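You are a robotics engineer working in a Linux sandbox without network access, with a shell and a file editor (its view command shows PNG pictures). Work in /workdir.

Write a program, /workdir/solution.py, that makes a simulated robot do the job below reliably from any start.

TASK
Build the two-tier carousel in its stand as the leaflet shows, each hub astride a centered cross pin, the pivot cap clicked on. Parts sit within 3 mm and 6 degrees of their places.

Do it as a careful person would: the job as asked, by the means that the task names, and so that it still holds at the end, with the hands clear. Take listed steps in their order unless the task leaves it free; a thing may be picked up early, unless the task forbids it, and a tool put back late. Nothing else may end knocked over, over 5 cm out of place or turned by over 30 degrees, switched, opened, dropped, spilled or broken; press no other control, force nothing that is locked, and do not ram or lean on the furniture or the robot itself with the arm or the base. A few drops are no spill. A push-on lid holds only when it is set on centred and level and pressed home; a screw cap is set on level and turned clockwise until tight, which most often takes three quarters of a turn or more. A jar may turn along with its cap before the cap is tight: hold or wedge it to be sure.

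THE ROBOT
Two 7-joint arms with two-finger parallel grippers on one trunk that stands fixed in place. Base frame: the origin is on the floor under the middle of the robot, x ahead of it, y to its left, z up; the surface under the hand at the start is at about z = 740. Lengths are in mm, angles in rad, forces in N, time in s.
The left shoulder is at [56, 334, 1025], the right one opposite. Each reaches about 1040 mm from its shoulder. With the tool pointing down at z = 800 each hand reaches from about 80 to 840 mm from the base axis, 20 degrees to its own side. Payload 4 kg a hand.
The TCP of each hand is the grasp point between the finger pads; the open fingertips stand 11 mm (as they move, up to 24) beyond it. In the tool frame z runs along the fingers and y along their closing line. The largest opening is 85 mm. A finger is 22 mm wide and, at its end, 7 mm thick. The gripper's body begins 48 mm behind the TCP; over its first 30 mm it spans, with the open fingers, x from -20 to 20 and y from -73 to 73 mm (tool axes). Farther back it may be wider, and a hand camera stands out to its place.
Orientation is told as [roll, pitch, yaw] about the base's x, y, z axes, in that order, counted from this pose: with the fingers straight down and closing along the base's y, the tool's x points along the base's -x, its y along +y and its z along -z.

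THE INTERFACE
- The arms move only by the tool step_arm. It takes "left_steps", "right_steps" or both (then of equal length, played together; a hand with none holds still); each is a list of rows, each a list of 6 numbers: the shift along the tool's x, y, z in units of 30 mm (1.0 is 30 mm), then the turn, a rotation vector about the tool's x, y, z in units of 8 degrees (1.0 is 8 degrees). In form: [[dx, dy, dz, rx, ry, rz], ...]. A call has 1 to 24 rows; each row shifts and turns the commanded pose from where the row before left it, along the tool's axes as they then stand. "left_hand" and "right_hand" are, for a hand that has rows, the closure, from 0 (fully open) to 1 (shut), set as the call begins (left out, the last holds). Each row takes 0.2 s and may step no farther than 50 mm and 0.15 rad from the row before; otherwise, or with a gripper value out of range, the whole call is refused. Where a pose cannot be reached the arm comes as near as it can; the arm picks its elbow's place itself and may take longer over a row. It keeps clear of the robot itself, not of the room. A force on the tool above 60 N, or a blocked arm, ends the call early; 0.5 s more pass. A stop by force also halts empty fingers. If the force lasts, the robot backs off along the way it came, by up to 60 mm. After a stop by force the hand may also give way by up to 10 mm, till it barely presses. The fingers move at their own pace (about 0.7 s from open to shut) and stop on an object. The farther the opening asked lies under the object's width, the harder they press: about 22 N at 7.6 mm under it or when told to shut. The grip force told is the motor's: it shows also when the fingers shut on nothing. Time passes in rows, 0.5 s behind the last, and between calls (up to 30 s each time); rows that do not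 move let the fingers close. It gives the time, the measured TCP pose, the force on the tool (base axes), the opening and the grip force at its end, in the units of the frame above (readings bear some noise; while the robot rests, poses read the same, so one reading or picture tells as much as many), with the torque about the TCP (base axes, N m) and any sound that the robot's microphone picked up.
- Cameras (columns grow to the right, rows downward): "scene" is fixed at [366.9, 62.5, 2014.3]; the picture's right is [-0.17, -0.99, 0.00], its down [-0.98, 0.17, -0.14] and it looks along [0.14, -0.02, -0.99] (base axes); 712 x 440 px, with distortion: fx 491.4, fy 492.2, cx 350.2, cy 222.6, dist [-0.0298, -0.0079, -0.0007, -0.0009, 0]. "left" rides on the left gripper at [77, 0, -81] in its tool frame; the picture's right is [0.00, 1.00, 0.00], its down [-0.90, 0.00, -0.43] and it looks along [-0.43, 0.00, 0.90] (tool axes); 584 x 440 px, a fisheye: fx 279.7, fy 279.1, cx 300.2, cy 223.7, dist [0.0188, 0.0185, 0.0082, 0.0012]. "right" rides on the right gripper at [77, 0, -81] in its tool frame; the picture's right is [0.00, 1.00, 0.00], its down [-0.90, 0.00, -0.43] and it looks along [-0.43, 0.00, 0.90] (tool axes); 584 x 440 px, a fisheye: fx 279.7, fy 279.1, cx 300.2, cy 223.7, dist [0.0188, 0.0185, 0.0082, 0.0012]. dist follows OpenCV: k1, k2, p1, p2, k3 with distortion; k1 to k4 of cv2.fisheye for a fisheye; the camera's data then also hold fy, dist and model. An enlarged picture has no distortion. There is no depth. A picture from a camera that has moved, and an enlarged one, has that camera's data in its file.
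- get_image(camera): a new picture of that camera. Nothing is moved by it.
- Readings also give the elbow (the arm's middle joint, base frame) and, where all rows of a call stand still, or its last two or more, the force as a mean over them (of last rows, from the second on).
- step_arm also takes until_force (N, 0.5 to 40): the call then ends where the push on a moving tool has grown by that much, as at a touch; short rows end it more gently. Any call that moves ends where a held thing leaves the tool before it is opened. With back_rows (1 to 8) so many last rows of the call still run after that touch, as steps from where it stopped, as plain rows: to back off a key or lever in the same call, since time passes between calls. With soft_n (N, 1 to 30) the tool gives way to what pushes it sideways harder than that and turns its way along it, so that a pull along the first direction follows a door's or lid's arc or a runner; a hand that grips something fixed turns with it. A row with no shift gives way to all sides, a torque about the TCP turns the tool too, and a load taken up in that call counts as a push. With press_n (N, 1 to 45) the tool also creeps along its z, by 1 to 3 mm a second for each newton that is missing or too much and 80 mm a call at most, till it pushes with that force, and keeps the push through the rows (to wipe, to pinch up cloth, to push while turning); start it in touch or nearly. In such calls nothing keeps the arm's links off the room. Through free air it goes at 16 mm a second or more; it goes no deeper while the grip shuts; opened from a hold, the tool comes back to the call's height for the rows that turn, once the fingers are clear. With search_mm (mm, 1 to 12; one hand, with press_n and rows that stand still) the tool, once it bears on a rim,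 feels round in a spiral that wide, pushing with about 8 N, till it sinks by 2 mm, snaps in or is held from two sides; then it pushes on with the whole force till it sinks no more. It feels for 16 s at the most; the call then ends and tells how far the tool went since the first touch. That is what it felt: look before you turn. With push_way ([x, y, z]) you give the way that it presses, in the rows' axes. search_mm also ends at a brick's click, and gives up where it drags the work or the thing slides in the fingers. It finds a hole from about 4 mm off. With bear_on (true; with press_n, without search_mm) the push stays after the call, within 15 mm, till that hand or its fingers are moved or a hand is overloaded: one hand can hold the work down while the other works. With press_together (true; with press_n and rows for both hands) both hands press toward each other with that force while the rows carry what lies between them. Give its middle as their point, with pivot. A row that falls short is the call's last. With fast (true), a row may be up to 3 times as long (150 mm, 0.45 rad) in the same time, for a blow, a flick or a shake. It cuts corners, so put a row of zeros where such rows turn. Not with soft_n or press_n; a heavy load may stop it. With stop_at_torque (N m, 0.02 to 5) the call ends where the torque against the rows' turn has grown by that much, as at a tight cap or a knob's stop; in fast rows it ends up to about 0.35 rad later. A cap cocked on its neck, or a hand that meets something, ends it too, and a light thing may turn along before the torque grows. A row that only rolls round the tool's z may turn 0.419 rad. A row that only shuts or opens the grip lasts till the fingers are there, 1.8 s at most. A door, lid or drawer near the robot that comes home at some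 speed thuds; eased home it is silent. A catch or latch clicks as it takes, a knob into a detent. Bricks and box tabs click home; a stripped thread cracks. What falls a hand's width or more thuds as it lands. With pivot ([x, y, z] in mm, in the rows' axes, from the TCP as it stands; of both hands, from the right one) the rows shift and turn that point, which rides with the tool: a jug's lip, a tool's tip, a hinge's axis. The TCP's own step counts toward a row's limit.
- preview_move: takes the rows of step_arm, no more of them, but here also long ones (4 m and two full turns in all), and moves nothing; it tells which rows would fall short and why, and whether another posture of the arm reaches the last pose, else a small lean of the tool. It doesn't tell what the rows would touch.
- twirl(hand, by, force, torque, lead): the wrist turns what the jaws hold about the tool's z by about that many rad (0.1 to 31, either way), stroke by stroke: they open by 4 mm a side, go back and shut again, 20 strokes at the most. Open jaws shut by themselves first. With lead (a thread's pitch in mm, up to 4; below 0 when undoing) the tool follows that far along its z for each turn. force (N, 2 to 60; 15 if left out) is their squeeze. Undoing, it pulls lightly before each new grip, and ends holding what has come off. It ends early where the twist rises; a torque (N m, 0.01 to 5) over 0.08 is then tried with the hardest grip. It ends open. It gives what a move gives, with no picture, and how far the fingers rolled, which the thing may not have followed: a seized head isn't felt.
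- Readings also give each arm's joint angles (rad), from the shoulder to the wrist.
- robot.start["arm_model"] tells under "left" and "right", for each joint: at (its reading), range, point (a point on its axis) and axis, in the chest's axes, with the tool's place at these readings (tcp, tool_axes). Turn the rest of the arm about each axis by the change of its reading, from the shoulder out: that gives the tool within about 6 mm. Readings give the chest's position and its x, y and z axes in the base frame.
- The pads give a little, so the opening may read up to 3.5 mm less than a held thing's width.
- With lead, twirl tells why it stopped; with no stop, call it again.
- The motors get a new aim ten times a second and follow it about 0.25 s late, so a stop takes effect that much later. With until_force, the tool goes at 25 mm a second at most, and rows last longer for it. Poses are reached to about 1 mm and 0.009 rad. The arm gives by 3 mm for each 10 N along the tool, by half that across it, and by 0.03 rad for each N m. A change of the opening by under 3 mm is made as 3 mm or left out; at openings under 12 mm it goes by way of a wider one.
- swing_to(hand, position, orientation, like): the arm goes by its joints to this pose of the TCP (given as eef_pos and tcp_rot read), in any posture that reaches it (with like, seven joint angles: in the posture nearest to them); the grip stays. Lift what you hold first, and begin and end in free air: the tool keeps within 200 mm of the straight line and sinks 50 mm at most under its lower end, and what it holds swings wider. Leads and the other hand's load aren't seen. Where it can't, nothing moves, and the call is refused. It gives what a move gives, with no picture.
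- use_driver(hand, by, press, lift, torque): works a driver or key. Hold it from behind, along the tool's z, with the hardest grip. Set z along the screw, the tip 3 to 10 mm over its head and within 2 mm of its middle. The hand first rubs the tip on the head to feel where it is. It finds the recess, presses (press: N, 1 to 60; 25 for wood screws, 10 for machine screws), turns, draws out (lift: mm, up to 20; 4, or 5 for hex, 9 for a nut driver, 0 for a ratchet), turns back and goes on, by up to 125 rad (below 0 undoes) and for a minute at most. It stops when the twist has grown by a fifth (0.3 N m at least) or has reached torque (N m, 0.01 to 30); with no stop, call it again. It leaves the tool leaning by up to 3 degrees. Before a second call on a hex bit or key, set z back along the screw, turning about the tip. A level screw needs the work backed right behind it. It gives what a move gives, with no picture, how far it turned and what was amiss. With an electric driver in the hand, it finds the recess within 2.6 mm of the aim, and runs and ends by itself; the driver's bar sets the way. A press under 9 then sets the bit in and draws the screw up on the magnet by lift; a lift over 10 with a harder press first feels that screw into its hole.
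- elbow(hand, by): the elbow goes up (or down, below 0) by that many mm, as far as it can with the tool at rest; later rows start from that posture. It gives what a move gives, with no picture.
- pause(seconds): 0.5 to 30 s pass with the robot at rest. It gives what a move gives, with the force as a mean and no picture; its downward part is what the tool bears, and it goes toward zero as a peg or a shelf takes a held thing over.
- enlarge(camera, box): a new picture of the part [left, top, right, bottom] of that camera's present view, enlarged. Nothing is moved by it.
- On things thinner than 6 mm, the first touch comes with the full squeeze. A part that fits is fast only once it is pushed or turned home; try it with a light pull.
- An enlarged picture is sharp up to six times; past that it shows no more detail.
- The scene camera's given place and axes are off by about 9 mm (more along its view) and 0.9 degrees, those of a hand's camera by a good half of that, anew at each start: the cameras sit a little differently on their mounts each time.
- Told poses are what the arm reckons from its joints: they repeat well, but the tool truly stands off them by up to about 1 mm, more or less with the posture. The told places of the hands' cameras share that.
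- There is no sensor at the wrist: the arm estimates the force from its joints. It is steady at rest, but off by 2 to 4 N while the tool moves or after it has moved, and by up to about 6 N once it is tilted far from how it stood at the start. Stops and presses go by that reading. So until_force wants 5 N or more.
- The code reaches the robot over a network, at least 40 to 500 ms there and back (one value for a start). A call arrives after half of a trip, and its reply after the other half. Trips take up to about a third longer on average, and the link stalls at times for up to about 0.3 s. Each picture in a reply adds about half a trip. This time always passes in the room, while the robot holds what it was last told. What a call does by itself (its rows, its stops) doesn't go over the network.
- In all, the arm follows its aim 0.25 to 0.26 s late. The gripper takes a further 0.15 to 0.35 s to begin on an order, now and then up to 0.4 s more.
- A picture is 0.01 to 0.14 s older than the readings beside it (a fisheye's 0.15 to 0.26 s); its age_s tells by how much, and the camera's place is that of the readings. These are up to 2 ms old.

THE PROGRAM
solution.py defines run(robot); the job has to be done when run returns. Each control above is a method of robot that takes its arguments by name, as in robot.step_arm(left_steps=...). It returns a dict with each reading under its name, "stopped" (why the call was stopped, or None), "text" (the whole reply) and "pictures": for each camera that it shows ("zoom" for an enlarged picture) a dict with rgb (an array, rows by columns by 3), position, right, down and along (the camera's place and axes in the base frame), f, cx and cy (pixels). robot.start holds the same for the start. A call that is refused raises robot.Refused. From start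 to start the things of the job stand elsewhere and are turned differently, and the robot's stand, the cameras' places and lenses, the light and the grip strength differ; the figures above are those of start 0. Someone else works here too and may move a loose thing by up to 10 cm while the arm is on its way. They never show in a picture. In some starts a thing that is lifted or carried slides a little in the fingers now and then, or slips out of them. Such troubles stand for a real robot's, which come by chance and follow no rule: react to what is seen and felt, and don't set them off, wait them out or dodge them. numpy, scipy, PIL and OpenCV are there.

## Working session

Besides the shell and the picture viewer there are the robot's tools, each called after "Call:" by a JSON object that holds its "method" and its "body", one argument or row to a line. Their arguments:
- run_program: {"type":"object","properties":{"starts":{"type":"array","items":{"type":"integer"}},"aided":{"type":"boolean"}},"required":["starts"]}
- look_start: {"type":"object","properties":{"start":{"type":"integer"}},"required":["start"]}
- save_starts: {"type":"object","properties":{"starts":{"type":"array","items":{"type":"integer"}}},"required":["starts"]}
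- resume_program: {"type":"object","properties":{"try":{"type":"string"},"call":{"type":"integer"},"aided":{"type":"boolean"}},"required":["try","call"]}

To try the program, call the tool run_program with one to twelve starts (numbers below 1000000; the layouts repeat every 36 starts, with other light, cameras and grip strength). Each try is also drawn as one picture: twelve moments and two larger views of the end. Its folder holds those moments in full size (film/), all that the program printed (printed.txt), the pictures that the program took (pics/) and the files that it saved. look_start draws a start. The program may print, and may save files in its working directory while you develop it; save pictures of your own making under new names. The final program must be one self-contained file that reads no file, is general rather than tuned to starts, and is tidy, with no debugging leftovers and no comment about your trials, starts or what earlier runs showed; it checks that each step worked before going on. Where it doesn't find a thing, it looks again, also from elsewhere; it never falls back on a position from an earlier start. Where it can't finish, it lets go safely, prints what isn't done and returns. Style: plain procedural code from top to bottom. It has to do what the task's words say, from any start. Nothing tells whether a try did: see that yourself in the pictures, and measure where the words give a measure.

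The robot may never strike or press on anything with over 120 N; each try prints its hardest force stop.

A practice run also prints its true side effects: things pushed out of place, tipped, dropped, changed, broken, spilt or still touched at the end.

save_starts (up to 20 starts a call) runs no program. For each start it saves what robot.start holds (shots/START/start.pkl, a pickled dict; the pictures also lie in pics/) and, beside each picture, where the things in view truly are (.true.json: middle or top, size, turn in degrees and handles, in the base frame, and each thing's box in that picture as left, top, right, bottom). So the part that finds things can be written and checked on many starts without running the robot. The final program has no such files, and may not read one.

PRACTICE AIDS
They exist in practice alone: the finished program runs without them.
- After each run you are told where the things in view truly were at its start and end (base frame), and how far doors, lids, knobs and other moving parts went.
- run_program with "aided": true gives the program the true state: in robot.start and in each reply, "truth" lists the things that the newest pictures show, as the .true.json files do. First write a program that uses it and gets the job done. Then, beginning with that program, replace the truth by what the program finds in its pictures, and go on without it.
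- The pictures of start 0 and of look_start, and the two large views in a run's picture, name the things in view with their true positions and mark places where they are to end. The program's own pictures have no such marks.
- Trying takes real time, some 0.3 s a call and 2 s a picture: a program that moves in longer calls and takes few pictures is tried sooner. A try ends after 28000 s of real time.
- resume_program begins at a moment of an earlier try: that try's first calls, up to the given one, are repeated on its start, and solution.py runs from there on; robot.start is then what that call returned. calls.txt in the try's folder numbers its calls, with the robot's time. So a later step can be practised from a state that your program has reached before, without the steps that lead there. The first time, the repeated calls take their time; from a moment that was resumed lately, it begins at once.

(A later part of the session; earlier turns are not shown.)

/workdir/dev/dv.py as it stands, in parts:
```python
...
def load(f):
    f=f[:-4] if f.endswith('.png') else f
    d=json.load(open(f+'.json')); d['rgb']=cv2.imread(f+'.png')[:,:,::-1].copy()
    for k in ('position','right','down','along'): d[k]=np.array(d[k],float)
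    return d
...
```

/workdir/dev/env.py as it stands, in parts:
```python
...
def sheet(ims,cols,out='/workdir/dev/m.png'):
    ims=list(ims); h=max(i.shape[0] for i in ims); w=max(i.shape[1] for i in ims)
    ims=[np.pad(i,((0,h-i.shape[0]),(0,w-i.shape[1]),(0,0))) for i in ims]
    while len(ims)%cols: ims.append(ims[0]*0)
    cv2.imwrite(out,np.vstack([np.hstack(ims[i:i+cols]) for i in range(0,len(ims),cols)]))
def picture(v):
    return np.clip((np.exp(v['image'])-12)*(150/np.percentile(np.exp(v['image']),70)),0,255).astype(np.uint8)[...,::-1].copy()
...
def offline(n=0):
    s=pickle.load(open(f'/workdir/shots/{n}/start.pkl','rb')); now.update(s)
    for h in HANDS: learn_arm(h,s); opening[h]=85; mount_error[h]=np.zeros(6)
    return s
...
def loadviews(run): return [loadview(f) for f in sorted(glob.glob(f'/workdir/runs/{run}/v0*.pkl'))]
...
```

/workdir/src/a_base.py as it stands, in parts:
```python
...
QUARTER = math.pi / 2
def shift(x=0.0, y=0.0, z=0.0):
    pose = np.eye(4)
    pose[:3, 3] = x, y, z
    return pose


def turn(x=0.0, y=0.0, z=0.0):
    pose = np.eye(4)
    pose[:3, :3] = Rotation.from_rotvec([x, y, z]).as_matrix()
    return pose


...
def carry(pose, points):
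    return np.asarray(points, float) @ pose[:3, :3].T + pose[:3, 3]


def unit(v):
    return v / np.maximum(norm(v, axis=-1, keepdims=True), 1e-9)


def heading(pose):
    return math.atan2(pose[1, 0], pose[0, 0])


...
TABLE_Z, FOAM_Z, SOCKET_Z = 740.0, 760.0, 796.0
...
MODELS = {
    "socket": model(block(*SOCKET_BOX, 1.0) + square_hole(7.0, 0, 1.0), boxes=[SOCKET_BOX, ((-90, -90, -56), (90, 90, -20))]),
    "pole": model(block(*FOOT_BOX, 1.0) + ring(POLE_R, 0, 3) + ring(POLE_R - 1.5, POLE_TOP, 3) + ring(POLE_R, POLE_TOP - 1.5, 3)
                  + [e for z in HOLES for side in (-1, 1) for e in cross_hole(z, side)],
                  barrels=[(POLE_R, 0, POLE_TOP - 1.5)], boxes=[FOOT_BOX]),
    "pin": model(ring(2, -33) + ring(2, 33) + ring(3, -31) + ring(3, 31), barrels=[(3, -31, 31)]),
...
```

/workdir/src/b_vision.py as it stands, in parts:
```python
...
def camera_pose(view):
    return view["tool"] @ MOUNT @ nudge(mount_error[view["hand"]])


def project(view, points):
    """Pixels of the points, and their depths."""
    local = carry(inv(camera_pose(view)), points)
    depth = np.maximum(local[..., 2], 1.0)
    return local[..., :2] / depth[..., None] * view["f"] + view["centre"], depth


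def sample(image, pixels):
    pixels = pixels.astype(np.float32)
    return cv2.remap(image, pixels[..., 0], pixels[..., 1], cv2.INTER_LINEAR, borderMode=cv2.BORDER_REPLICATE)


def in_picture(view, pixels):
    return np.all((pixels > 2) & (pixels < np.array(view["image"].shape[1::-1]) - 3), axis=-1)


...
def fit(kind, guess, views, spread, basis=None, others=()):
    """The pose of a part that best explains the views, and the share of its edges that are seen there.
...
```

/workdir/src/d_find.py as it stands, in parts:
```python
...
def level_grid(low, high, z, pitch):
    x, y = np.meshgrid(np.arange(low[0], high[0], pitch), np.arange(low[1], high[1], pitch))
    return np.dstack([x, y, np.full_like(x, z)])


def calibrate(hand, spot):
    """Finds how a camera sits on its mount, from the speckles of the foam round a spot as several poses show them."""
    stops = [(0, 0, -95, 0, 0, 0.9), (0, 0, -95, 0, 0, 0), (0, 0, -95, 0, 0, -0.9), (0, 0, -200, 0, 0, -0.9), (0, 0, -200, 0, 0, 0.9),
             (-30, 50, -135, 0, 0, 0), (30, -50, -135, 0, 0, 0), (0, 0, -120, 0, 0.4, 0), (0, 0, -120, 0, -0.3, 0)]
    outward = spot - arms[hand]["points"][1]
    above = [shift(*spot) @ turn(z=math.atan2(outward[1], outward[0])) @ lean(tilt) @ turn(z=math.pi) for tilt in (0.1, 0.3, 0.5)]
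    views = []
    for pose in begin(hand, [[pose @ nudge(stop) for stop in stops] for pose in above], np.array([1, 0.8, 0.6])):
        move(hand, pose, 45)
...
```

Call:
{"method": "run_program", "body": {
  "starts": [8,6,13,2,11,16,9,12]
}}

```text
start 8: the program ran to its end; ended at 46 s after 23 calls; force stops 0; side effects: none; picture: runs/010_start8/film.png
truly, at the start (base frame, mm): carousel stand middle [333.0, -160.0, 768.0], turned 5.0 degrees; carousel pole middle [657.0, -441.0, 781.0], turned -2.0 degrees; cross pin middle [541.0, -615.0, 775.0], turned -92.0 degrees; tray hub middle [576.0, -321.0, 778.0], turned -92.0 degrees; carousel tray middle [342.0, 200.0, 753.0], turned -170.0 degrees; tray partition middle [621.0, 286.0, 771.0], turned -2.0 degrees; tray partition middle [620.0, 250.0, 771.0], turned -2.0 degrees; tray partition middle [619.0, 214.0, 771.0], turned -2.0 degrees; tray partition middle [617.0, 178.0, 771.0], turned -2.0 degrees; retaining collar middle [571.0, -468.0, 769.0], turned -92.0 degrees; cross pin middle [581.0, -616.0, 775.0], turned -92.0 degrees; tray hub middle [573.0, -394.0, 778.0], turned -92.0 degrees; carousel tray middle [354.0, -420.0, 753.0], turned 87.0 degrees; tray partition middle [616.0, 142.0, 771.0], turned -2.0 degrees; tray partition middle [615.0, 106.0, 771.0], turned -2.0 degrees; tray partition middle [614.0, 70.0, 771.0], turned -2.0 degrees
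truly, at the end (base frame, mm): carousel stand middle [333.0, -160.0, 768.0], turned 5.0 degrees; carousel pole middle [657.0, -441.0, 781.0], turned -2.0 degrees; cross pin middle [541.0, -615.0, 775.0], turned -92.0 degrees; tray hub middle [576.0, -321.0, 778.0], turned -92.0 degrees; carousel tray middle [342.0, 200.0, 753.0], turned -170.0 degrees; tray partition middle [621.0, 286.0, 771.0], turned -2.0 degrees; tray partition middle [620.0, 250.0, 771.0], turned -2.0 degrees; tray partition middle [619.0, 214.0, 771.0], turned -2.0 degrees; tray partition middle [617.0, 178.0, 771.0], turned -2.0 degrees; retaining collar middle [571.0, -468.0, 769.0], turned -92.0 degrees; cross pin middle [581.0, -616.0, 775.0], turned -92.0 degrees; tray hub middle [573.0, -394.0, 778.0], turned -92.0 degrees; carousel tray middle [354.0, -420.0, 753.0], turned 87.0 degrees; tray partition middle [616.0, 142.0, 771.0], turned -2.0 degrees; tray partition middle [615.0, 106.0, 771.0], turned -2.0 degrees; tray partition middle [614.0, 70.0, 771.0], turned -2.0 degrees
wall 28.28431010246277 sim 45.2

start 6: the program ran to its end; ended at 40 s after 23 calls; force stops 0; side effects: none; picture: runs/010_start6/film.png
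truly, at the start (base frame, mm): carousel stand middle [517.0, 8.0, 768.0], turned 121.0 degrees; carousel pole middle [842.0, -210.0, 781.0], turned 0.0 degrees; cross pin middle [733.0, -388.0, 775.0], turned -90.0 degrees; tray hub middle [757.0, -93.0, 778.0], turned -90.0 degrees; carousel tray middle [510.0, 456.0, 753.0], turned 79.0 degrees; tray partition middle [775.0, 484.0, 771.0], turned 0.0 degrees; tray partition middle [775.0, 448.0, 771.0], turned 0.0 degrees; tray partition middle [775.0, 412.0, 771.0], turned 0.0 degrees; tray partition middle [775.0, 376.0, 771.0], turned 0.0 degrees; retaining collar middle [757.0, -240.0, 769.0], turned -90.0 degrees; cross pin middle [773.0, -388.0, 775.0], turned -90.0 degrees; tray hub middle [757.0, -166.0, 778.0], turned -90.0 degrees; carousel tray middle [504.0, -367.0, 753.0], turned 172.0 degrees; tray partition middle [775.0, 340.0, 771.0], turned 0.0 degrees; tray partition middle [775.0, 304.0, 771.0], turned 0.0 degrees; tray partition middle [775.0, 268.0, 771.0], turned 0.0 degrees
truly, at the end (base frame, mm): carousel stand middle [517.0, 8.0, 768.0], turned 121.0 degrees; carousel pole middle [842.0, -210.0, 781.0], turned 0.0 degrees; cross pin middle [733.0, -388.0, 775.0], turned -90.0 degrees; tray hub middle [757.0, -93.0, 778.0], turned -90.0 degrees; carousel tray middle [510.0, 456.0, 753.0], turned 79.0 degrees; tray partition middle [775.0, 484.0, 771.0], turned 0.0 degrees; tray partition middle [775.0, 448.0, 771.0], turned 0.0 degrees; tray partition middle [775.0, 412.0, 771.0], turned 0.0 degrees; tray partition middle [775.0, 376.0, 771.0], turned 0.0 degrees; retaining collar middle [757.0, -240.0, 769.0], turned -90.0 degrees; cross pin middle [773.0, -388.0, 775.0], turned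 -90.0 degrees; tray hub middle [757.0, -166.0, 778.0], turned -90.0 degrees; carousel tray middle [504.0, -367.0, 753.0], turned 172.0 degrees; tray partition middle [775.0, 340.0, 771.0], turned 0.0 degrees; tray partition middle [775.0, 304.0, 771.0], turned 0.0 degrees; tray partition middle [775.0, 268.0, 771.0], turned 0.0 degrees
wall 24.763885498046875 sim 40.0

start 13: the program ran to its end; ended at 44 s after 23 calls; force stops 0; side effects: none; picture: runs/010_start13/film.png
truly, at the start (base frame, mm): carousel stand middle [489.0, -69.0, 768.0], turned 82.0 degrees; carousel pole middle [805.0, -275.0, 781.0], turned 6.0 degrees; cross pin middle [715.0, -463.0, 775.0], turned -84.0 degrees; tray hub middle [708.0, -167.0, 778.0], turned -84.0 degrees; carousel tray middle [489.0, 298.0, 753.0], turned 116.0 degrees; tray partition middle [765.0, 436.0, 771.0], turned 0.0 degrees; tray partition middle [765.0, 400.0, 771.0], turned 0.0 degrees; tray partition middle [765.0, 364.0, 771.0], turned 0.0 degrees; tray partition middle [765.0, 328.0, 771.0], turned 0.0 degrees; retaining collar middle [724.0, -314.0, 769.0], turned -84.0 degrees; cross pin middle [755.0, -459.0, 775.0], turned -84.0 degrees; tray hub middle [716.0, -240.0, 778.0], turned -84.0 degrees; carousel tray middle [471.0, -363.0, 753.0], turned 5.0 degrees; tray partition middle [765.0, 292.0, 771.0], turned 0.0 degrees; tray partition middle [765.0, 256.0, 771.0], turned 0.0 degrees; tray partition middle [765.0, 220.0, 771.0], turned 0.0 degrees
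truly, at the end (base frame, mm): carousel stand middle [489.0, -69.0, 768.0], turned 82.0 degrees; carousel pole middle [805.0, -275.0, 781.0], turned 6.0 degrees; cross pin middle [715.0, -463.0, 775.0], turned -84.0 degrees; tray hub middle [708.0, -167.0, 778.0], turned -84.0 degrees; carousel tray middle [489.0, 298.0, 753.0], turned 116.0 degrees; tray partition middle [765.0, 436.0, 771.0], turned 0.0 degrees; tray partition middle [765.0, 400.0, 771.0], turned 0.0 degrees; tray partition middle [765.0, 364.0, 771.0], turned 0.0 degrees; tray partition middle [765.0, 328.0, 771.0], turned 0.0 degrees; retaining collar middle [724.0, -314.0, 769.0], turned -84.0 degrees; cross pin middle [755.0, -459.0, 775.0], turned -84.0 degrees; tray hub middle [716.0, -240.0, 778.0], turned -84.0 degrees; carousel tray middle [471.0, -363.0, 753.0], turned 5.0 degrees; tray partition middle [765.0, 292.0, 771.0], turned 0.0 degrees; tray partition middle [765.0, 256.0, 771.0], turned 0.0 degrees; tray partition middle [765.0, 220.0, 771.0], turned 0.0 degrees
wall 26.521870136260986 sim 43.4

start 2: the program ran to its end; ended at 42 s after 23 calls; force stops 0; side effects: none; picture: runs/010_start2/film.png
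truly, at the start (base frame, mm): carousel stand middle [364.0, -95.0, 768.0], turned -41.0 degrees; carousel pole middle [671.0, -375.0, 781.0], turned -5.0 degrees; cross pin middle [545.0, -542.0, 775.0], turned -95.0 degrees; tray hub middle [597.0, -250.0, 778.0], turned -95.0 degrees; carousel tray middle [335.0, 274.0, 753.0], turned 125.0 degrees; tray partition middle [615.0, 336.0, 771.0], turned 0.0 degrees; tray partition middle [615.0, 300.0, 771.0], turned 0.0 degrees; tray partition middle [615.0, 264.0, 771.0], turned 0.0 degrees; tray partition middle [615.0, 228.0, 771.0], turned 0.0 degrees; retaining collar middle [584.0, -397.0, 769.0], turned -95.0 degrees; cross pin middle [585.0, -546.0, 775.0], turned -95.0 degrees; tray hub middle [590.0, -323.0, 778.0], turned -95.0 degrees; carousel tray middle [340.0, -408.0, 753.0], turned -91.0 degrees; tray partition middle [615.0, 192.0, 771.0], turned 0.0 degrees; tray partition middle [615.0, 156.0, 771.0], turned 0.0 degrees; tray partition middle [615.0, 120.0, 771.0], turned 0.0 degrees
truly, at the end (base frame, mm): carousel stand middle [364.0, -95.0, 768.0], turned -41.0 degrees; carousel pole middle [671.0, -375.0, 781.0], turned -5.0 degrees; cross pin middle [545.0, -542.0, 775.0], turned -95.0 degrees; tray hub middle [597.0, -250.0, 778.0], turned -95.0 degrees; carousel tray middle [335.0, 274.0, 753.0], turned 125.0 degrees; tray partition middle [615.0, 336.0, 771.0], turned 0.0 degrees; tray partition middle [615.0, 300.0, 771.0], turned 0.0 degrees; tray partition middle [615.0, 264.0, 771.0], turned 0.0 degrees; tray partition middle [615.0, 228.0, 771.0], turned 0.0 degrees; retaining collar middle [584.0, -397.0, 769.0], turned -95.0 degrees; cross pin middle [585.0, -546.0,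 775.0], turned -95.0 degrees; tray hub middle [590.0, -323.0, 778.0], turned -95.0 degrees; carousel tray middle [340.0, -408.0, 753.0], turned -91.0 degrees; tray partition middle [615.0, 192.0, 771.0], turned 0.0 degrees; tray partition middle [615.0, 156.0, 771.0], turned 0.0 degrees; tray partition middle [615.0, 120.0, 771.0], turned 0.0 degrees
wall 27.23053479194641 sim 42.1

start 11: the program ran to its end; ended at 44 s after 23 calls; force stops 0; side effects: none; picture: runs/010_start11/film.png
truly, at the start (base frame, mm): carousel stand middle [477.0, -11.0, 768.0], turned -19.0 degrees; carousel pole middle [788.0, -320.0, 781.0], turned -2.0 degrees; cross pin middle [673.0, -494.0, 775.0], turned -92.0 degrees; tray hub middle [706.0, -200.0, 778.0], turned -92.0 degrees; carousel tray middle [415.0, 324.0, 753.0], turned -160.0 degrees; tray partition middle [747.0, 383.0, 771.0], turned -7.0 degrees; tray partition middle [742.0, 348.0, 771.0], turned -7.0 degrees; tray partition middle [737.0, 312.0, 771.0], turned -7.0 degrees; tray partition middle [733.0, 276.0, 771.0], turned -7.0 degrees; retaining collar middle [702.0, -347.0, 769.0], turned -92.0 degrees; cross pin middle [713.0, -495.0, 775.0], turned -92.0 degrees; tray hub middle [704.0, -273.0, 778.0], turned -92.0 degrees; carousel tray middle [444.0, -404.0, 753.0], turned -159.0 degrees; tray partition middle [728.0, 240.0, 771.0], turned -7.0 degrees; tray partition middle [724.0, 205.0, 771.0], turned -7.0 degrees; tray partition middle [719.0, 169.0, 771.0], turned -7.0 degrees
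truly, at the end (base frame, mm): carousel stand middle [477.0, -11.0, 768.0], turned -19.0 degrees; carousel pole middle [788.0, -320.0, 781.0], turned -2.0 degrees; cross pin middle [673.0, -494.0, 775.0], turned -92.0 degrees; tray hub middle [706.0, -200.0, 778.0], turned -92.0 degrees; carousel tray middle [415.0, 324.0, 753.0], turned -160.0 degrees; tray partition middle [747.0, 383.0, 771.0], turned -7.0 degrees; tray partition middle [742.0, 348.0, 771.0], turned -7.0 degrees; tray partition middle [737.0, 312.0, 771.0], turned -7.0 degrees; tray partition middle [733.0, 276.0, 771.0], turned -7.0 degrees; retaining collar middle [702.0, -347.0, 769.0], turned -92.0 degrees; cross pin middle [713.0, -495.0, 775.0], turned -92.0 degrees; tray hub middle [704.0, -273.0, 778.0], turned -92.0 degrees; carousel tray middle [444.0, -404.0, 753.0], turned -159.0 degrees; tray partition middle [728.0, 240.0, 771.0], turned -7.0 degrees; tray partition middle [724.0, 205.0, 771.0], turned -7.0 degrees; tray partition middle [719.0, 169.0, 771.0], turned -7.0 degrees
wall 25.61833381652832 sim 43.5

start 16: the program ran to its end; ended at 48 s after 23 calls; force stops 0; side effects: none; picture: runs/010_start16/film.png
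truly, at the start (base frame, mm): carousel stand middle [444.0, 59.0, 768.0], turned 177.0 degrees; carousel pole middle [831.0, -222.0, 781.0], turned -4.0 degrees; cross pin middle [708.0, -391.0, 775.0], turned -94.0 degrees; tray hub middle [755.0, -99.0, 778.0], turned -94.0 degrees; carousel tray middle [528.0, 425.0, 753.0], turned -85.0 degrees; tray partition middle [769.0, 436.0, 771.0], turned 0.0 degrees; tray partition middle [769.0, 400.0, 771.0], turned 0.0 degrees; tray partition middle [770.0, 364.0, 771.0], turned 0.0 degrees; tray partition middle [770.0, 328.0, 771.0], turned 0.0 degrees; retaining collar middle [744.0, -245.0, 769.0], turned -94.0 degrees; cross pin middle [748.0, -394.0, 775.0], turned -94.0 degrees; tray hub middle [749.0, -172.0, 778.0], turned -94.0 degrees; carousel tray middle [493.0, -306.0, 753.0], turned -166.0 degrees; tray partition middle [770.0, 292.0, 771.0], turned 0.0 degrees; tray partition middle [770.0, 256.0, 771.0], turned 0.0 degrees; tray partition middle [770.0, 220.0, 771.0], turned 0.0 degrees
truly, at the end (base frame, mm): carousel stand middle [444.0, 59.0, 768.0], turned 177.0 degrees; carousel pole middle [831.0, -222.0, 781.0], turned -4.0 degrees; cross pin middle [708.0, -391.0, 775.0], turned -94.0 degrees; tray hub middle [755.0, -99.0, 778.0], turned -94.0 degrees; carousel tray middle [528.0, 425.0, 753.0], turned -85.0 degrees; tray partition middle [769.0, 436.0, 771.0], turned 0.0 degrees; tray partition middle [769.0, 400.0, 771.0], turned 0.0 degrees; tray partition middle [770.0, 364.0, 771.0], turned 0.0 degrees; tray partition middle [770.0, 328.0, 771.0], turned 0.0 degrees; retaining collar middle [744.0, -245.0, 769.0], turned -94.0 degrees; cross pin middle [748.0, -394.0, 775.0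], turned -94.0 degrees; tray hub middle [749.0, -172.0, 778.0], turned -94.0 degrees; carousel tray middle [493.0, -306.0, 753.0], turned -166.0 degrees; tray partition middle [770.0, 292.0, 771.0], turned 0.0 degrees; tray partition middle [770.0, 256.0, 771.0], turned 0.0 degrees; tray partition middle [770.0, 220.0, 771.0], turned 0.0 degrees
wall 29.545949697494507 sim 47.0

start 9: the program ran to its end; ended at 46 s after 23 calls; force stops 0; side effects: none; picture: runs/010_start9/film.png
truly, at the start (base frame, mm): carousel stand middle [344.0, -154.0, 768.0], turned -124.0 degrees; carousel pole middle [671.0, -442.0, 781.0], turned 0.0 degrees; cross pin middle [560.0, -620.0, 775.0], turned -90.0 degrees; tray hub middle [586.0, -325.0, 778.0], turned -90.0 degrees; carousel tray middle [366.0, 251.0, 753.0], turned 176.0 degrees; tray partition middle [625.0, 283.0, 771.0], turned -3.0 degrees; tray partition middle [624.0, 247.0, 771.0], turned -3.0 degrees; tray partition middle [622.0, 211.0, 771.0], turned -3.0 degrees; tray partition middle [621.0, 175.0, 771.0], turned -3.0 degrees; retaining collar middle [586.0, -472.0, 769.0], turned -90.0 degrees; cross pin middle [600.0, -620.0, 775.0], turned -90.0 degrees; tray hub middle [586.0, -398.0, 778.0], turned -90.0 degrees; carousel tray middle [325.0, -563.0, 753.0], turned 156.0 degrees; tray partition middle [619.0, 139.0, 771.0], turned -3.0 degrees; tray partition middle [617.0, 103.0, 771.0], turned -3.0 degrees; tray partition middle [616.0, 67.0, 771.0], turned -3.0 degrees
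truly, at the end (base frame, mm): carousel stand middle [344.0, -154.0, 768.0], turned -124.0 degrees; carousel pole middle [671.0, -442.0, 781.0], turned 0.0 degrees; cross pin middle [560.0, -620.0, 775.0], turned -90.0 degrees; tray hub middle [586.0, -325.0, 778.0], turned -90.0 degrees; carousel tray middle [366.0, 251.0, 753.0], turned 176.0 degrees; tray partition middle [625.0, 283.0, 771.0], turned -3.0 degrees; tray partition middle [624.0, 247.0, 771.0], turned -3.0 degrees; tray partition middle [622.0, 211.0, 771.0], turned -3.0 degrees; tray partition middle [621.0, 175.0, 771.0], turned -3.0 degrees; retaining collar middle [586.0, -472.0, 769.0], turned -90.0 degrees; cross pin middle [600.0, -620.0, 775.0], turned -90.0 degrees; tray hub middle [586.0, -398.0, 778.0], turned -90.0 degrees; carousel tray middle [325.0, -563.0, 753.0], turned 156.0 degrees; tray partition middle [619.0, 139.0, 771.0], turned -3.0 degrees; tray partition middle [617.0, 103.0, 771.0], turned -3.0 degrees; tray partition middle [616.0, 67.0, 771.0], turned -3.0 degrees
wall 28.199355125427246 sim 45.7

start 12: the program ran to its end; ended at 41 s after 23 calls; force stops 0; side effects: none; picture: runs/010_start12/film.png
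truly, at the start (base frame, mm): carousel stand middle [455.0, -25.0, 768.0], turned -17.0 degrees; carousel pole middle [778.0, -200.0, 781.0], turned 1.0 degrees; cross pin middle [671.0, -379.0, 775.0], turned -89.0 degrees; tray hub middle [692.0, -84.0, 778.0], turned -89.0 degrees; carousel tray middle [418.0, 483.0, 753.0], turned 63.0 degrees; tray partition middle [716.0, 483.0, 771.0], turned 0.0 degrees; tray partition middle [716.0, 447.0, 771.0], turned 0.0 degrees; tray partition middle [717.0, 411.0, 771.0], turned 0.0 degrees; tray partition middle [717.0, 375.0, 771.0], turned 0.0 degrees; retaining collar middle [694.0, -231.0, 769.0], turned -89.0 degrees; cross pin middle [711.0, -379.0, 775.0], turned -89.0 degrees; tray hub middle [693.0, -157.0, 778.0], turned -89.0 degrees; carousel tray middle [440.0, -350.0, 753.0], turned 149.0 degrees; tray partition middle [717.0, 339.0, 771.0], turned 0.0 degrees; tray partition middle [717.0, 303.0, 771.0], turned 0.0 degrees; tray partition middle [717.0, 267.0, 771.0], turned 0.0 degrees
truly, at the end (base frame, mm): carousel stand middle [455.0, -25.0, 768.0], turned -17.0 degrees; carousel pole middle [778.0, -200.0, 781.0], turned 1.0 degrees; cross pin middle [671.0, -379.0, 775.0], turned -89.0 degrees; tray hub middle [692.0, -84.0, 778.0], turned -89.0 degrees; carousel tray middle [418.0, 483.0, 753.0], turned 63.0 degrees; tray partition middle [716.0, 483.0, 771.0], turned 0.0 degrees; tray partition middle [716.0, 447.0, 771.0], turned 0.0 degrees; tray partition middle [717.0, 411.0, 771.0], turned 0.0 degrees; tray partition middle [717.0, 375.0, 771.0], turned 0.0 degrees; retaining collar middle [694.0, -231.0, 769.0], turned -89.0 degrees; cross pin middle [711.0, -379.0, 775.0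], turned -89.0 degrees; tray hub middle [693.0, -157.0, 778.0], turned -89.0 degrees; carousel tray middle [440.0, -350.0, 753.0], turned 149.0 degrees; tray partition middle [717.0, 339.0, 771.0], turned 0.0 degrees; tray partition middle [717.0, 303.0, 771.0], turned 0.0 degrees; tray partition middle [717.0, 267.0, 771.0], turned 0.0 degrees
wall 25.66030263900757 sim 41.3
```

```bash
cd /workdir && ls -la --time-style=full-iso runs/010*/log.txt | awk '{print $7,$9}' && cat > /tmp/t.py <<'EOF'
exec(open('/workdir/dev/env.py').read())
offline(0)
def mosaic(views, grid, layer):
    best, out = np.zeros(grid.shape[:2]), None
    for view in views:
        pixels, depth = project(view, grid)
        sight = unit(camera_pose(view)[:3, 3] - grid)[..., 2]
        weight = sight * in_picture(view, pixels) * (pixels[..., 1] - view["centre"][1] < 0.17 * view["f"])
        values = sample(layer(view['image']), pixels)
        out = np.zeros_like(values) if out is None else out
        out[weight > best] = values[weight > best]
        best = np.maximum(best, weight)
    return out
def chroma(im):
    c=cv2.GaussianBlur(im[...,2]-im[...,0],(0,0),1.0)
    wood=np.percentile(c,15)
    return (c-wood)/0.45
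def speck(im):
    g=im.mean(-1); d=np.abs(g-cv2.GaussianBlur(g,(0,0),2.0)); return cv2.medianBlur(np.clip(d*1500,0,255).astype(np.uint8),7).astype(np.float32)/255
ims=[]
grid=level_grid((150,-750),(1000,650),778,1.5)
for r in ('010_start8','010_start6','010_start11'):
    V=loadviews(r)
    a=np.clip(np.exp(mosaic(V,grid,lambda i:i))-12,0,255).astype(np.uint8)[...,::-1]
    b=np.clip(mosaic(V,grid,chroma)*170+30,0,255).astype(np.uint8)
    ims+=[np.ascontiguousarray(np.transpose(x,(1,0,2))[::-1,::-1]) for x in (a,np.dstack([b]*3))]
sheet(ims,2)
EOF
python3 /tmp/t.py
```

```text
22:42:49.484010942 runs/010_start11/log.txt
22:42:50.169961663 runs/010_start12/log.txt
22:42:50.855822774 runs/010_start13/log.txt
22:42:39.728017354 runs/010_start16/log.txt
22:42:37.696194931 runs/010_start2/log.txt
22:42:48.958313676 runs/010_start6/log.txt
22:42:38.598215206 runs/010_start8/log.txt
22:42:38.268802611 runs/010_start9/log.txt
```

View /workdir/dev/m.png

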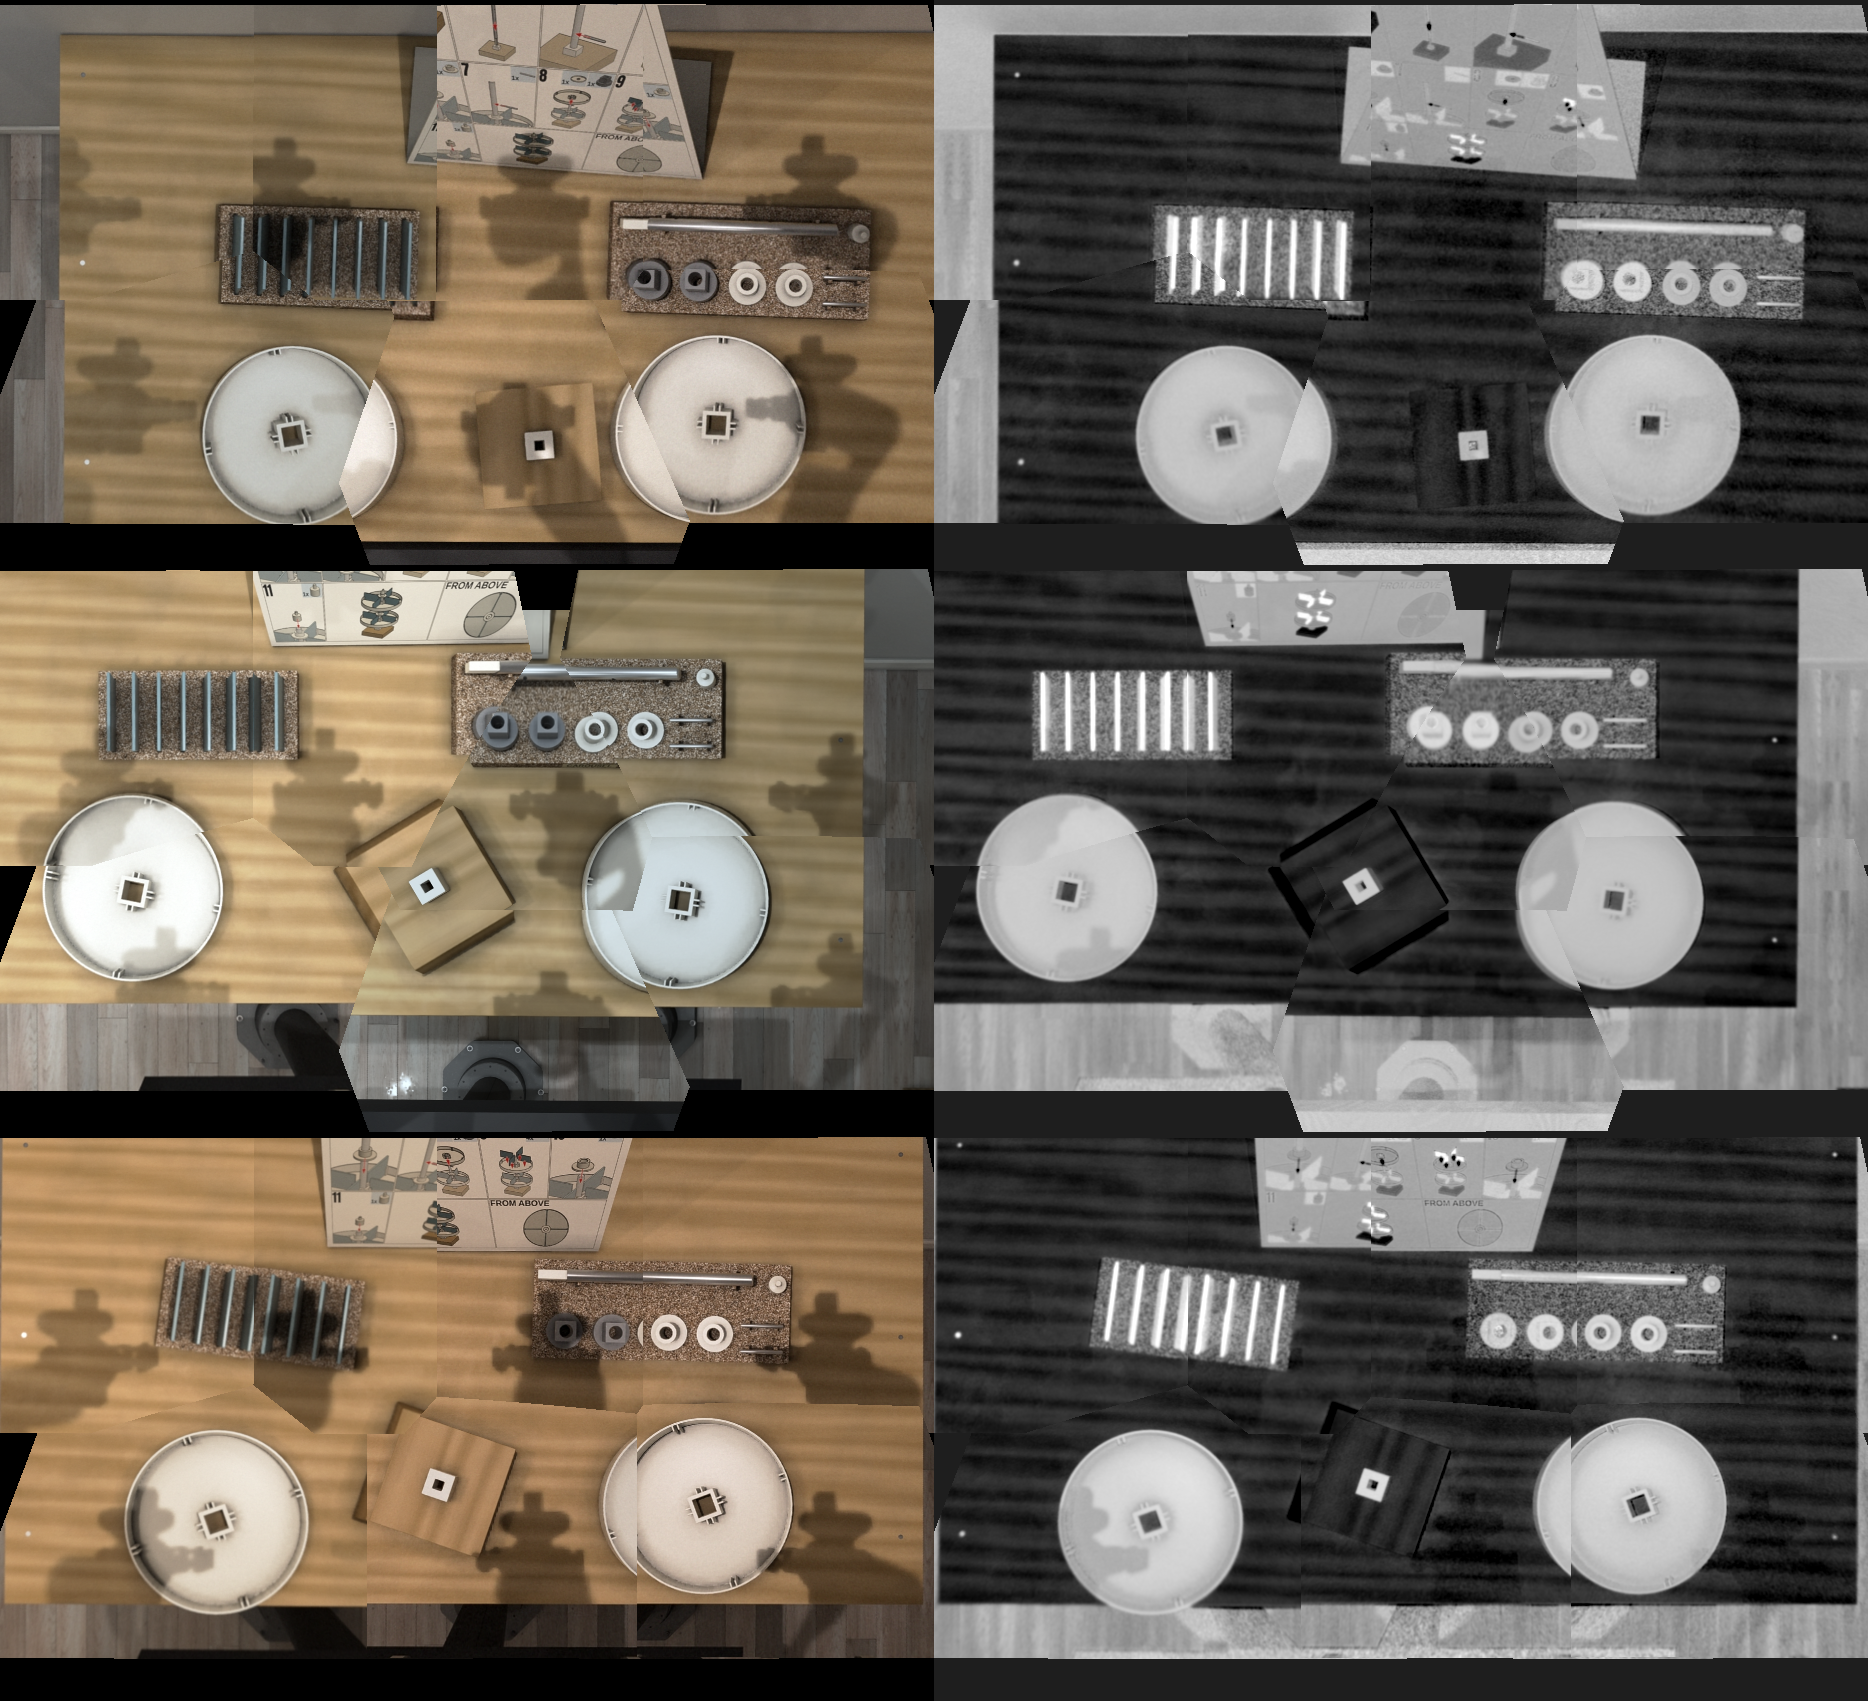

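```bash
cd /workdir && python3 - <<'EOF'
s=open('/workdir/src/d_find.py').read()
s=s.replace('''def calibrate(hand, spot):''','''def paleness(image):
    """0 on the wood, about 0.4 on the foam and about 1 on the parts, whatever the shadows."""
    blue = cv2.GaussianBlur(image[..., 2] - image[..., 0], (0, 0), 1.0)
    return np.clip((blue - np.percentile(blue, 10)) / 0.45, 0, 1.4)


def speckle(image):
    grey = image.mean(-1)
    grain = np.abs(grey - cv2.GaussianBlur(grey, (0, 0), 2.0))
    return cv2.medianBlur(np.clip(grain * 3000, 0, 255).astype(np.uint8), 9) * (paleness(image) < 0.75) / np.float32(255)


def mosaic(views, grid, layer):
    """A map of what a layer of the pictures shows at the grid's points, mostly as seen from straight above."""
    total, weights = np.zeros(grid.shape[:2], np.float32), np.full(grid.shape[:2], 1e-12, np.float32)
    for view in views:
        pixels = project(view, grid)[0]
        past_fingers = pixels[..., 1] - view["centre"][1] < 0.17 * view["f"]
        weight = unit(camera_pose(view)[:3, 3] - grid)[..., 2] ** 40 * in_picture(view, pixels) * past_fingers
        total += weight * sample(layer(view["image"]), pixels)
        weights += weight
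    return total / weights


def outlines(lying, views, low, high, count):
    """The poses, clearest first, at which the views show a pale patch as long and wide as these edge points."""
    pitch = 1.5
    lowest, highest = lying.min(0), lying.max(0)
    middle, half = (lowest + highest) / 2, (highest - lowest)[:2] / 2
    grid = level_grid(low, high, middle[2], pitch)
    pale = mosaic(views, grid, paleness)
    size = pale.shape[::-1]
    side = int(math.hypot(*size))
    depth = np.clip(half, 3, 7)
    beyond = 1 + 0.12 * (highest - lowest)[2] + 3
    angles = np.arange(0, math.pi, np.clip(0.7 * (half.min() + 2) / half.max(), 0.05, 0.2))
    scores = []
    for angle in angles:
        onto = cv2.getRotationMatrix2D((size[0] / 2, size[1] / 2), math.degrees(angle), 1)
        onto[:, 2] += (side - np.array(size)) / 2
        turned, steps = cv2.warpAffine(pale, onto, (side, side), borderMode=cv2.BORDER_REPLICATE), []
        for axis in (0, 1):
            length = 2 * max(half[1 - axis] - 0.6 * half[axis], 0.4 * half[1 - axis], 1.5)
            strips = cv2.blur(turned, tuple(int(v / pitch) | 1 for v in np.roll([depth[axis], length], axis)))
            inner, outer = round((half[axis] - depth[axis] / 2 - 0.5) / pitch), round((half[axis] + beyond) / pitch)
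            steps += [np.roll(strips, way * inner, 1 - axis) - np.roll(strips, way * outer, 1 - axis) for way in (1, -1)]
        scores.append(cv2.warpAffine(reduce(np.minimum, steps) / 2 + sum(steps) / 8, onto, size, flags=cv2.WARP_INVERSE_MAP))
    best, found = np.max(scores, 0), []
    for _ in range(count):
        row, column = np.unravel_index(best.argmax(), best.shape)
        if best[row, column] < 0.12:
            break
        angle = angles[np.argmax([score[row, column] for score in scores])]
        found.append(shift(*grid[row, column, :2]) @ turn(z=angle) @ shift(*-middle[:2]))
        best[np.all(np.abs(carry(inv(found[-1]), grid) - middle)[..., :2] < half + 12, -1)] = 0
    return found


def sightings(kind, resting, views, low, high, count):
    """Support and pose of up to count parts of a kind that rest so (a pose at x = y = 0) between low and high."""
    lying = carry(resting, MODELS[kind]["runs"].reshape(-1, 3))
    upright = resting[2, 2] > 0.99 and kind != "partition"
    spins = np.arange(0, QUARTER, 0.27) if upright and kind in ("socket", "hub", "tray") else [0] if upright else [0, math.pi]
    spread = [4, 4, 1.0, 0.01, 0.01, 0.15 if upright else 0.05]
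    found = []
    for place in outlines(lying, views, low, high, count):
        middle = carry(place, (lying.min(0) + lying.max(0)) / 2)
        near = sorted(views, key=lambda view: norm(project(view, middle)[0] - 292))[:2 if kind in ("pole", "tray") else 1]
        near = [dict(view, floor=FOAM_Z if lying[:, 2].max() > 770 else TABLE_Z) for view in near]
        basis = shift(*middle)
        fits = [fit(kind, basis @ turn(z=spin) @ inv(basis) @ place @ resting, near, spread, basis) for spin in spins]
        found.append(max(((support, pose) for pose, support in fits), key=lambda pair: pair[0]))
    return found


def calibrate(hand, spot):''')
open('/workdir/src/d_find.py','w').write(s)
EOF
cat > /tmp/t.py <<'EOF'
exec(open('/workdir/dev/env.py').read())
offline(0)
REST={'socket':(shift(z=796),1),'tray':(shift(z=740),2),'pole':(shift(z=781.5)@turn(x=QUARTER),1),'pin':(shift(z=775)@turn(x=QUARTER),2),'hub':(shift(z=760),2),'collar':(shift(z=760),2),'cap':(shift(z=760),1),'partition':(shift(z=771),8)}
NM={'socket':'carousel stand','tray':'carousel tray','pole':'carousel pole','pin':'cross pin','hub':'tray hub','collar':'retaining collar','partition':'tray partition','cap':'x'}
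for n in [int(a) for a in sys.argv[1:]]:
    V=loadviews(f'010_start{n}')
    T=json.load(open(glob.glob(f'/workdir/shots/{n}/pics/*scene*.true.json')[0]))['things']
    g=level_grid((500,-700),(900,600),760,3); sp=cv2.blur(mosaic(V,g,speckle),(35,61))
    print('start',n,'foam',[g.reshape(-1,3)[np.argmax(sp*(s*g[...,1]>0))] for s in (-1,1)],[(sp*(s*g[...,1]>0)).max().round(2) for s in (-1,1)])
    for kind,(rest_,c) in REST.items():
        t=time.time(); out=[]
        for s,P in sightings(kind,rest_,V,(170,-740),(900,640),c+3):
            m=carry(P,(0,0,117.5 if kind=='pole' else 0))
            tr=[(norm(np.array(x['centre'][:2])-m[:2]),x['yaw']) for x in T if x['name']==NM[kind]]
            d,y=min(tr) if tr else (999,0)
            out.append('%.2f%s'%(s,'*%.0f/%.0f'%(d,(math.degrees(heading(P))-y+45)%90-45) if d<25 else '@%d,%d'%tuple(m[:2])))
        print('  ',kind,'%.1fs'%(time.time()-t),' '.join(out))
EOF
python3 /tmp/t.py 8 6 11; cat > /tmp/t3.py <<'EOF'
exec(open('/workdir/dev/env.py').read())
offline(0)
V=loadviews('010_start8'); a,b=V[1],V[5]
sift=cv2.SIFT_create(); F=[sift.detectAndCompute(picture(v),None) for v in (a,b)]
m=[x for x,y in cv2.BFMatcher().knnMatch(F[0][1],F[1][1],k=2) if x.distance<0.75*y.distance]
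def ray(v,p): C=camera_pose(v); return C[:3,3],unit(C[:3,:3]@np.r_[(np.array(p)-v['centre'])/v['f'],1])
for x in m:
    (o1,d1),(o2,d2)=ray(a,F[0][0][x.queryIdx].pt),ray(b,F[1][0][x.trainIdx].pt)
    t=np.linalg.lstsq(np.c_[d1,-d2],o2-o1,rcond=None)[0]; p,q=o1+t[0]*d1,o2+t[1]*d2
    if norm(p-q)<20 and p[0]>720 and t.min()>0: print((p+q)/2,norm(p-q).round(1))
EOF
python3 /tmp/t3.py | head -20
```

```text
start 8 foam [array([ 647, -361,  760]), array([638, 128, 760])] [np.float32(0.8), np.float32(0.69)]
   socket 1.8s 0.58*3/-0 0.35@544,-472 0.32@546,-393 0.22@665,45
   tray 7.1s 0.20*4/-3 0.27*8/0 0.04@338,625 0.07@888,-123 0.06@880,-258
   pole 2.9s 0.32*3/0 0.08@232,-250 0.08@245,-37 0.08@293,-25
   pin 1.5s 0.26*4/2 0.23*4/-2 0.21@644,189 0.21@642,68 0.23@593,150
   hub 2.3s 0.34*6/1 0.27*5/-1 0.14@330,-160 0.37@579,-469 0.35@577,-540
   collar 1.1s 0.23@572,-392 0.21@574,-317 0.52*4/-40 0.12@326,-165 0.50@572,-542
   cap 0.9s 0.18@664,284 0.18@629,33 0.38@648,-641 0.15@572,37
   partition 2.7s 0.65*11/-0 0.60*7/-0 0.47*8/-0 0.66*7/-0 0.59@611,41 0.62*7/-0 0.47*6/-0 0.46*6/0 0.17@643,-594 0.21@538,-592 0.18*7/22
start 6 foam [array([ 785, -349,  760]), array([764, 389, 760])] [np.float32(0.81), np.float32(0.67)]
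   socket 1.8s 0.36*9/-0 0.26@833,-412 0.19@845,-342 0.12@842,-263
   tray 7.8s 0.26*5/-0 0.19*4/-1 0.08@720,-194 0.06@191,-10 0.04@338,-667
   pole 2.9s 0.34*2/-0 0.11@677,472 0.07@635,-85 0.14@684,441
   pin 1.5s 0.25*5/-0 0.28@813,412 0.24*5/-0 0.26@804,374 0.25@813,450
   hub 2.4s 0.34*5/-1 0.27@754,-317 0.18@522,-1 0.27*6/-3 0.18@818,284
   collar 1.1s 0.20@763,-96 0.21@763,-171 0.35@756,-314 0.29*3/-44 0.13@521,13
   cap 0.9s 0.29@834,-407 0.17@832,268 0.17@523,23 0.16@816,296
   partition 2.8s 0.48*6/0 0.62*7/0 0.67*7/0 0.58*9/0 0.54*5/0 0.58@778,231 0.60*6/0 0.51*5/1 0.13@846,-110 0.22@772,-355 0.19*17/-21
start 11 foam [array([ 710, -451,  760]), array([755, 320, 760])] [np.float32(0.81), np.float32(0.44)]
   socket 1.7s 0.29*4/-2 0.27@774,382 0.18@681,122 0.22@740,389
   tray 8.0s 0.27*3/-1 0.14*3/-0 0.07@723,246 0.05@334,192 0.05@333,-100
   pole 2.8s 0.24*4/0 0.06@360,73 0.09@345,-87 0.08@346,-111
   pin 1.4s 0.31*2/-1 0.15@698,211 0.31*4/1 0.19@771,383 0.24@763,339
   hub 2.4s 0.26@699,-420 0.28*5/1 0.32*3/1 0.20@702,-352 0.15@466,-3
   collar 1.0s 0.22@698,-419 0.22@702,-272 0.23@704,-198 0.24*3/-40 0.13@466,0
   cap 0.9s 0.12@463,8 0.36@773,-516 0.12@483,-27 0.12@784,-169
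   partition 2.4s 0.46*2/-1 0.44*1/-1 0.74@714,134 0.37*2/-1 0.35*2/-0 0.46*2/-1 0.38*3/-1 0.43*1/-1 0.24@701,-308 0.26@786,-212 0.21@713,-461
[873.66  -6.34 935.7 ] 2.6
[867.47  -8.96 927.01] 17.6
[847.48   4.89 885.82] 3.8
[824.5  -32.93 849.75] 4.0
[762.64 -15.06 750.68] 5.8
[761.96 -29.65 746.33] 5.6
[ 792.4  -131.07  802.5 ] 4.6
[ 943.   -213.4   626.16] 10.7
[ 993.59 -298.41  507.85] 18.7
```

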